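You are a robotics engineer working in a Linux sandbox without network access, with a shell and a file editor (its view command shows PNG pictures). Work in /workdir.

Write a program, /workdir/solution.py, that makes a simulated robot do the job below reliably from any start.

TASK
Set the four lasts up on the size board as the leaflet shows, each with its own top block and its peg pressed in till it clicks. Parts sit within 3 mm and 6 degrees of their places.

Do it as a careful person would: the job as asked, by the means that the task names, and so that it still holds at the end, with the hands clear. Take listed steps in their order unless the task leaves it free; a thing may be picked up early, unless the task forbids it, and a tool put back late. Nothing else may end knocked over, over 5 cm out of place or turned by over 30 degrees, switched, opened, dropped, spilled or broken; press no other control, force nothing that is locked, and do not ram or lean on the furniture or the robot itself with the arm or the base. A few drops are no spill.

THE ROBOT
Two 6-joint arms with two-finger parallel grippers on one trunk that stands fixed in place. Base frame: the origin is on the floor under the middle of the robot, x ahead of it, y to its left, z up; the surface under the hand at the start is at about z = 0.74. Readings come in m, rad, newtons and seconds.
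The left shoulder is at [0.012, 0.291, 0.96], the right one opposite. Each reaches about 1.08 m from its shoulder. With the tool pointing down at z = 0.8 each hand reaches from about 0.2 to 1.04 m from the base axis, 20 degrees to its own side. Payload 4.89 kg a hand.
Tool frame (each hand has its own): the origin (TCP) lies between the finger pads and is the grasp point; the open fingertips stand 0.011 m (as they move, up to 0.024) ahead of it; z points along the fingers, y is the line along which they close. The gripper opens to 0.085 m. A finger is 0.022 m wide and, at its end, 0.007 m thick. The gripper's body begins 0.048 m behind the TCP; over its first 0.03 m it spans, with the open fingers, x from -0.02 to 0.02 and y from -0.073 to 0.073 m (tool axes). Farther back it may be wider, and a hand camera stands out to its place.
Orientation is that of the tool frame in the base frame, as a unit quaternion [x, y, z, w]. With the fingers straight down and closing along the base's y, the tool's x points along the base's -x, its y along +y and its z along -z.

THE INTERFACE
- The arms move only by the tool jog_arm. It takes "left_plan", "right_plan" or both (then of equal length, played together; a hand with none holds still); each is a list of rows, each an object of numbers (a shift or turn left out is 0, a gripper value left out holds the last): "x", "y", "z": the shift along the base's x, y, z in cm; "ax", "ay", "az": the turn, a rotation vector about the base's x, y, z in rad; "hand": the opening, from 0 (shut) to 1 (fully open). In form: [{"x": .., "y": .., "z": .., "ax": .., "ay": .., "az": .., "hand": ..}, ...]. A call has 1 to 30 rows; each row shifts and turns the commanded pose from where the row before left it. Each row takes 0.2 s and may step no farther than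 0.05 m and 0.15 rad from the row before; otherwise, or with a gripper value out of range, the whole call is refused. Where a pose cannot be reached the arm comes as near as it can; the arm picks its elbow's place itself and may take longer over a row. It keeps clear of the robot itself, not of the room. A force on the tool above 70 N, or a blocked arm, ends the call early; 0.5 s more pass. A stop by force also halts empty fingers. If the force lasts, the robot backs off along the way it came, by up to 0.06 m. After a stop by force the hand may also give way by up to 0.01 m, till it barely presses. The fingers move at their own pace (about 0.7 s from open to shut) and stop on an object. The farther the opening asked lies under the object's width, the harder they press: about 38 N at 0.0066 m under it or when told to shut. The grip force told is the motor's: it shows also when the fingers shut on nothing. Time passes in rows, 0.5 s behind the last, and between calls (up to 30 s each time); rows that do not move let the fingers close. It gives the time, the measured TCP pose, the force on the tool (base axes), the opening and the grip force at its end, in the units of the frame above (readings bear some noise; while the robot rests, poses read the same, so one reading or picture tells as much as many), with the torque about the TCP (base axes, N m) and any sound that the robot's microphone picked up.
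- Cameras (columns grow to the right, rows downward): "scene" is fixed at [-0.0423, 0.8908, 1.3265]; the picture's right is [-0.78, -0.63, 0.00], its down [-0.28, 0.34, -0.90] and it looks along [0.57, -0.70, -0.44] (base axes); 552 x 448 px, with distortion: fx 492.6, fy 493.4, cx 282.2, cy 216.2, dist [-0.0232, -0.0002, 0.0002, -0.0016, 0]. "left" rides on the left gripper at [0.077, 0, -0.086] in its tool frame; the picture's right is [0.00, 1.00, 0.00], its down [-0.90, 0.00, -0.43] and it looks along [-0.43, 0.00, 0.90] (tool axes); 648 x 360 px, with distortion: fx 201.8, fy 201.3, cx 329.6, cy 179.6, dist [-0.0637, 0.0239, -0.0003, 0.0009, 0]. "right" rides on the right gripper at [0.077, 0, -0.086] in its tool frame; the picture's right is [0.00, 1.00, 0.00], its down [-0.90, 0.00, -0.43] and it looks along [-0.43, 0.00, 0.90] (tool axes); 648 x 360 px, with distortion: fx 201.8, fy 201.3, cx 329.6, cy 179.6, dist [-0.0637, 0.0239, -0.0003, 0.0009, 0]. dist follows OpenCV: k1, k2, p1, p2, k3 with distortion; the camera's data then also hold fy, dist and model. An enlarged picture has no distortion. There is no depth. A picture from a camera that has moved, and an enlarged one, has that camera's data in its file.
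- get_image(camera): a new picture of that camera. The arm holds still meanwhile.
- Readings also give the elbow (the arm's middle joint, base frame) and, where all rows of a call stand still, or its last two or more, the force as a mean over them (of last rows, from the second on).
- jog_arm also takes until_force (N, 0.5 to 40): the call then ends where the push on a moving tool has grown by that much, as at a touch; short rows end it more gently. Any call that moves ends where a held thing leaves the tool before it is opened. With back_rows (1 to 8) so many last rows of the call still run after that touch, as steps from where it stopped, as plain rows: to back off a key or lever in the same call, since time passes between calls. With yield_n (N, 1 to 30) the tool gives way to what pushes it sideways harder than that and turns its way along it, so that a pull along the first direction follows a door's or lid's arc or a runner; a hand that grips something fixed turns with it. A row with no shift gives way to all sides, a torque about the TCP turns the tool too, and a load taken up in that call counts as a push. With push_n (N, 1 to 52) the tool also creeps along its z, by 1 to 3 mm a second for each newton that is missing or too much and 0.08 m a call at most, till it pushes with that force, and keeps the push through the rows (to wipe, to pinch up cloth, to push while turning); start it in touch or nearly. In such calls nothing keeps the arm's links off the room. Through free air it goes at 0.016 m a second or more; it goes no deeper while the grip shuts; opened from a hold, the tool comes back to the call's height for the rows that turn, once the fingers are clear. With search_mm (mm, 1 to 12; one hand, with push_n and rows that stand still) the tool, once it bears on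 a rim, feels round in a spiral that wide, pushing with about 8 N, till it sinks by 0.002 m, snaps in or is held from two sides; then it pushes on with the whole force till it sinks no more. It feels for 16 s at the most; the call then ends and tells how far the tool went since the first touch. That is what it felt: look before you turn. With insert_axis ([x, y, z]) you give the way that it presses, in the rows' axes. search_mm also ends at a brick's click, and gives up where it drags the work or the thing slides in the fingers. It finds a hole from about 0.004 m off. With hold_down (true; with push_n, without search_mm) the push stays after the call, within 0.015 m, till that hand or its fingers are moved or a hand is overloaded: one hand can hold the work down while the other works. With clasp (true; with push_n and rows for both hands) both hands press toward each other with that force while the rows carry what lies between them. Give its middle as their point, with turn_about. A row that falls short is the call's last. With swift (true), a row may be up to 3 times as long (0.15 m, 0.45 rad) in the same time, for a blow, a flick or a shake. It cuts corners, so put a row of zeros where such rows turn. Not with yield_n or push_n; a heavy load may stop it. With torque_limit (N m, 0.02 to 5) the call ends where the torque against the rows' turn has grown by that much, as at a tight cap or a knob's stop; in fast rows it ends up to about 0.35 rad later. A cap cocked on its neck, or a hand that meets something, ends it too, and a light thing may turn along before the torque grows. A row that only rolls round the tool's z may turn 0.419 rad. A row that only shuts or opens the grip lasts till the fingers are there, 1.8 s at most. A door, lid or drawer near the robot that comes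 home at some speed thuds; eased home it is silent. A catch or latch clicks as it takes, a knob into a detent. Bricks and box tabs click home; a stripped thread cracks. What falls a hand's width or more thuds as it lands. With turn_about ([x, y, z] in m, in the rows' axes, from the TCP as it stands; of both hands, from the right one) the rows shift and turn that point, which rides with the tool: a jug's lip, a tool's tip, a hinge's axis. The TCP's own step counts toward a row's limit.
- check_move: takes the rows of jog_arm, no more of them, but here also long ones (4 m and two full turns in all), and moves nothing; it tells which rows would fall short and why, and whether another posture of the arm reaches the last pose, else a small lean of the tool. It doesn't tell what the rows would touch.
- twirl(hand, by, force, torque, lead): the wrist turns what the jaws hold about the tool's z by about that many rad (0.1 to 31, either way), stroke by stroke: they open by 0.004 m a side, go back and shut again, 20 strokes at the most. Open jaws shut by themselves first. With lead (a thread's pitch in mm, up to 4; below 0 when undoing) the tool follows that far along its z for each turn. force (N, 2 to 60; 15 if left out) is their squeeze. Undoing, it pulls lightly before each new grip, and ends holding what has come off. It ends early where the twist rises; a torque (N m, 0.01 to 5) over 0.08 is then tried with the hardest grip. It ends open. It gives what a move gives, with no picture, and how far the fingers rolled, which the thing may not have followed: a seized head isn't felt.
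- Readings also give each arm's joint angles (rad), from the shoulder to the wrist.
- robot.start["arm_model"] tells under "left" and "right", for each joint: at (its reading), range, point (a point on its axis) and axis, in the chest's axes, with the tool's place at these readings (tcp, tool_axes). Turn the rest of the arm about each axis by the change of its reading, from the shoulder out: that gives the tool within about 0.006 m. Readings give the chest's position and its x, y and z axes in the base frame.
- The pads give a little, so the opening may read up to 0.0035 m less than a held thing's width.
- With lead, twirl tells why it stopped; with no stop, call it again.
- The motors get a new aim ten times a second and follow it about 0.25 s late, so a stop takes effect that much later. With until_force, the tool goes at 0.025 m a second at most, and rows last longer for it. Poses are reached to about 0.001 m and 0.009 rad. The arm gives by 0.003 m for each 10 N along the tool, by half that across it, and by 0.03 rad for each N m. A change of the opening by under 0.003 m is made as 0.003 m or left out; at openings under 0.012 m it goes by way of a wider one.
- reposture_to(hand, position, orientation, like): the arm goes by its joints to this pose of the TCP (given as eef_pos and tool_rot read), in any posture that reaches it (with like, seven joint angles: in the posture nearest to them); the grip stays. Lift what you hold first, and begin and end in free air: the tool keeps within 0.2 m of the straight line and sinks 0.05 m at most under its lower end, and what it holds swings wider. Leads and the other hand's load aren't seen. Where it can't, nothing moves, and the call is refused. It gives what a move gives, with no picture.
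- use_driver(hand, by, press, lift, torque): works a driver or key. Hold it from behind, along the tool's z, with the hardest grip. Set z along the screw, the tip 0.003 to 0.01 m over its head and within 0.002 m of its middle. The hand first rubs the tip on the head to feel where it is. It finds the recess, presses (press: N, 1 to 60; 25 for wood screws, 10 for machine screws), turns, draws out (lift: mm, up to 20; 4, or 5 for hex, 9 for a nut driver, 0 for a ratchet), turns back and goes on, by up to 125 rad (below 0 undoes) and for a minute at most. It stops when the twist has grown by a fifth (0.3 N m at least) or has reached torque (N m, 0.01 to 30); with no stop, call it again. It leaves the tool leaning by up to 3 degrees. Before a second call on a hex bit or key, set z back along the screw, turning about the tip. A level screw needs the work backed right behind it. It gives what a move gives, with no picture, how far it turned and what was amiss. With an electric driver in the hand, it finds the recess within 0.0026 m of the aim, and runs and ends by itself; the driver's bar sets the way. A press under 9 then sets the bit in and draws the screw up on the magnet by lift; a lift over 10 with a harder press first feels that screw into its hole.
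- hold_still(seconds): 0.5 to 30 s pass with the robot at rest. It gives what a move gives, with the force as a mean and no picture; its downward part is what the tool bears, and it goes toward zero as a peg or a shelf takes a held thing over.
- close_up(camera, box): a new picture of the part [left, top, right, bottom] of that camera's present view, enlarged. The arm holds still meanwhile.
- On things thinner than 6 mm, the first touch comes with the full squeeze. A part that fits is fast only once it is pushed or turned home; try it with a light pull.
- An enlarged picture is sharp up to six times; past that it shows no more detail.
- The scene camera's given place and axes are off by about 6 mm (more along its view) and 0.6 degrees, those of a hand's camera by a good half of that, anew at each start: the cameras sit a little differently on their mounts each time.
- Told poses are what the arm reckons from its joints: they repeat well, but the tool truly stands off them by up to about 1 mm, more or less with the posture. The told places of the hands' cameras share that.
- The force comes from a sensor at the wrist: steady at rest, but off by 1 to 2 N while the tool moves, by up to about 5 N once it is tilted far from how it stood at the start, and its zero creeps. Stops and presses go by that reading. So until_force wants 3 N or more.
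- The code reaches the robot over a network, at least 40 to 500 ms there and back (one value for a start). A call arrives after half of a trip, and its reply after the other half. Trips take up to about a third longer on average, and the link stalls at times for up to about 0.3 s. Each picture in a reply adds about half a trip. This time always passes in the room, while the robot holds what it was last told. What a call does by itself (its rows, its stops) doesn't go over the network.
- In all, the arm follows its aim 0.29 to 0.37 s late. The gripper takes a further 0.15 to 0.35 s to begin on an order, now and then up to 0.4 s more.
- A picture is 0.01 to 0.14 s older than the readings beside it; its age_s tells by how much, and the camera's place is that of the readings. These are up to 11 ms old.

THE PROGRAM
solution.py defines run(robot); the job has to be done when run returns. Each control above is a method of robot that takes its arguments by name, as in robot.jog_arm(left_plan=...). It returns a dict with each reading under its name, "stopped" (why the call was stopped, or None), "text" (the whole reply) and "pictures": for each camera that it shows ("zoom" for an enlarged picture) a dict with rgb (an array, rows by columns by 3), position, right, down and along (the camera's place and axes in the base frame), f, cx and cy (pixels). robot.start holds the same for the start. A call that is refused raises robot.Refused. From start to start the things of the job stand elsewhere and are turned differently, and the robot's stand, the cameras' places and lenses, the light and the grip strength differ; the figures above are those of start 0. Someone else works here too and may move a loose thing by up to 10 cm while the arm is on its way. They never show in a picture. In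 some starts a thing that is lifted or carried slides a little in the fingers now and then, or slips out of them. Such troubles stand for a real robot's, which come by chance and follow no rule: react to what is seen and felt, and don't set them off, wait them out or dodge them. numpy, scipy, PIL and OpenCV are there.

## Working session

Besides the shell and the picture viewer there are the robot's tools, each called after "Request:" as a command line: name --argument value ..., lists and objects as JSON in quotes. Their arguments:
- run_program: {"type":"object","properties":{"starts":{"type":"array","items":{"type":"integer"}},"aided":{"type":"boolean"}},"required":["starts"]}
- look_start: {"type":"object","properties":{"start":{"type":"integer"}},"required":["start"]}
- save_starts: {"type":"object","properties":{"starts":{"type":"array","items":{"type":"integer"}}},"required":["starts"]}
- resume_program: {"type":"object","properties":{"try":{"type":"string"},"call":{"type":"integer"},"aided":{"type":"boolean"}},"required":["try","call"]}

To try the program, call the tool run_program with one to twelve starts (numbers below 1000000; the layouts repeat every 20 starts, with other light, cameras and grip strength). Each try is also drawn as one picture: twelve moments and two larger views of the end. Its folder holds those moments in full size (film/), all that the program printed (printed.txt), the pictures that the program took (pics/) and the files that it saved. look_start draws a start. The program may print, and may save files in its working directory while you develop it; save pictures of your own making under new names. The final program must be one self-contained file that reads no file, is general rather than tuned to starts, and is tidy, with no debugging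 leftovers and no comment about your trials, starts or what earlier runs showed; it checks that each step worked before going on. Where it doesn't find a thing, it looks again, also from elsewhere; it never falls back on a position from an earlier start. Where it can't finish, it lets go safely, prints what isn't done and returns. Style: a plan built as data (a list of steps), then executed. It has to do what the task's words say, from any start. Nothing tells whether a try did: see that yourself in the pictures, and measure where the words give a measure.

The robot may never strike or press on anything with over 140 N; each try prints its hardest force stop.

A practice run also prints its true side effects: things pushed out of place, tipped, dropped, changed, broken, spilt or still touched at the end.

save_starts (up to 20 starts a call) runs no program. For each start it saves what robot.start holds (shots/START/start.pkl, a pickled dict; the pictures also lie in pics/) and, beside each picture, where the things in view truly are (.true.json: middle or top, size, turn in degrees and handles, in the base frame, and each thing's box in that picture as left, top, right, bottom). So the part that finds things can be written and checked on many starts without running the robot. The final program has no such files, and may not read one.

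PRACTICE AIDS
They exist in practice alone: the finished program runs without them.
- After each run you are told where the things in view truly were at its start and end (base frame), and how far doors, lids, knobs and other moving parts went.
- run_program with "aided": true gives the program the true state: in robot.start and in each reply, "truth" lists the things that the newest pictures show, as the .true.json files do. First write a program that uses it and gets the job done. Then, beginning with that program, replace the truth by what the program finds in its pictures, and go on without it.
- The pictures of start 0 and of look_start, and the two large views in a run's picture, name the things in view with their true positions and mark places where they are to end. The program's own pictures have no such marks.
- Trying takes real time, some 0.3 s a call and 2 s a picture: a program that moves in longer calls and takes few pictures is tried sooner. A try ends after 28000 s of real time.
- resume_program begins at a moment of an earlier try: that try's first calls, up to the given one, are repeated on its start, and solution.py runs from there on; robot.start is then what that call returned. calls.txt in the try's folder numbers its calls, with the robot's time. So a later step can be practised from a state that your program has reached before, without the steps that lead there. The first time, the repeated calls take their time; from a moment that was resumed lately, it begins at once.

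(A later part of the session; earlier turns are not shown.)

View /workdir/pics/ends.png

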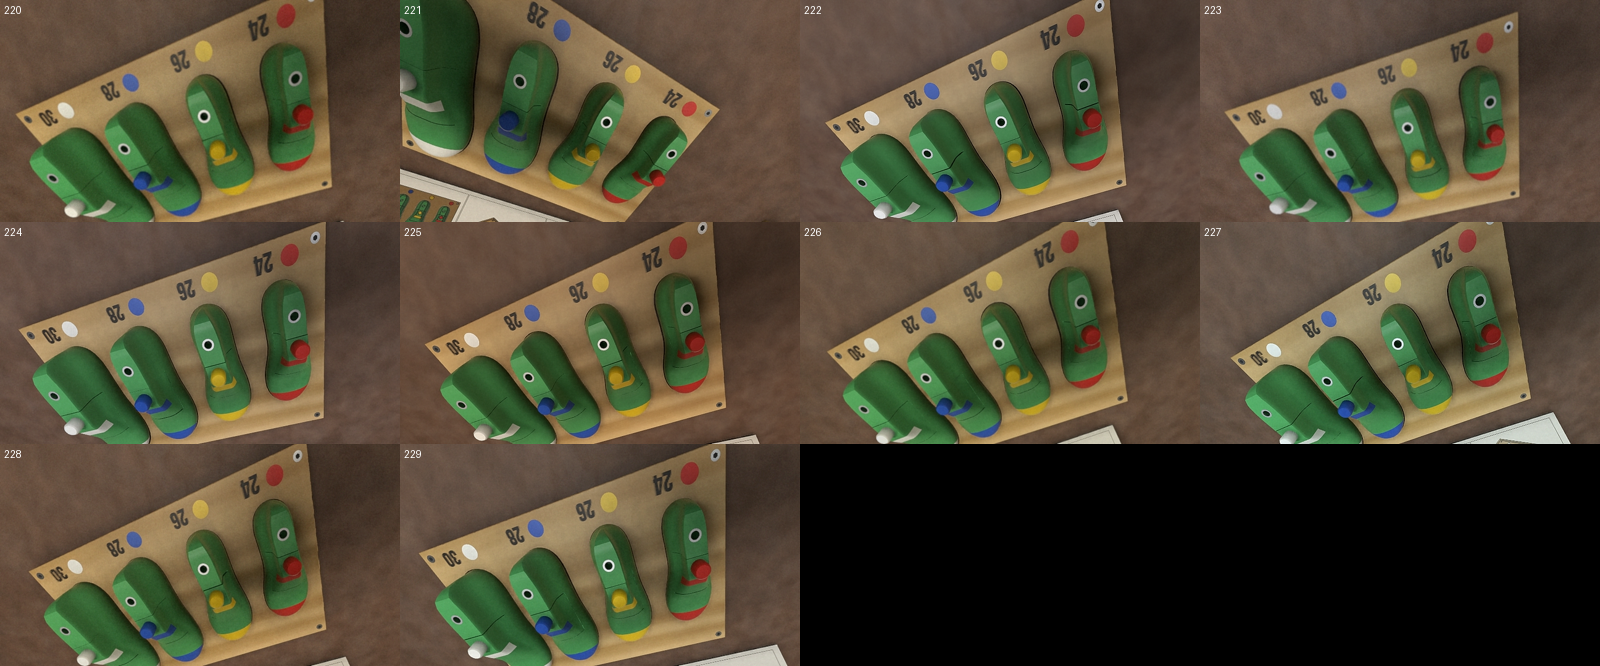

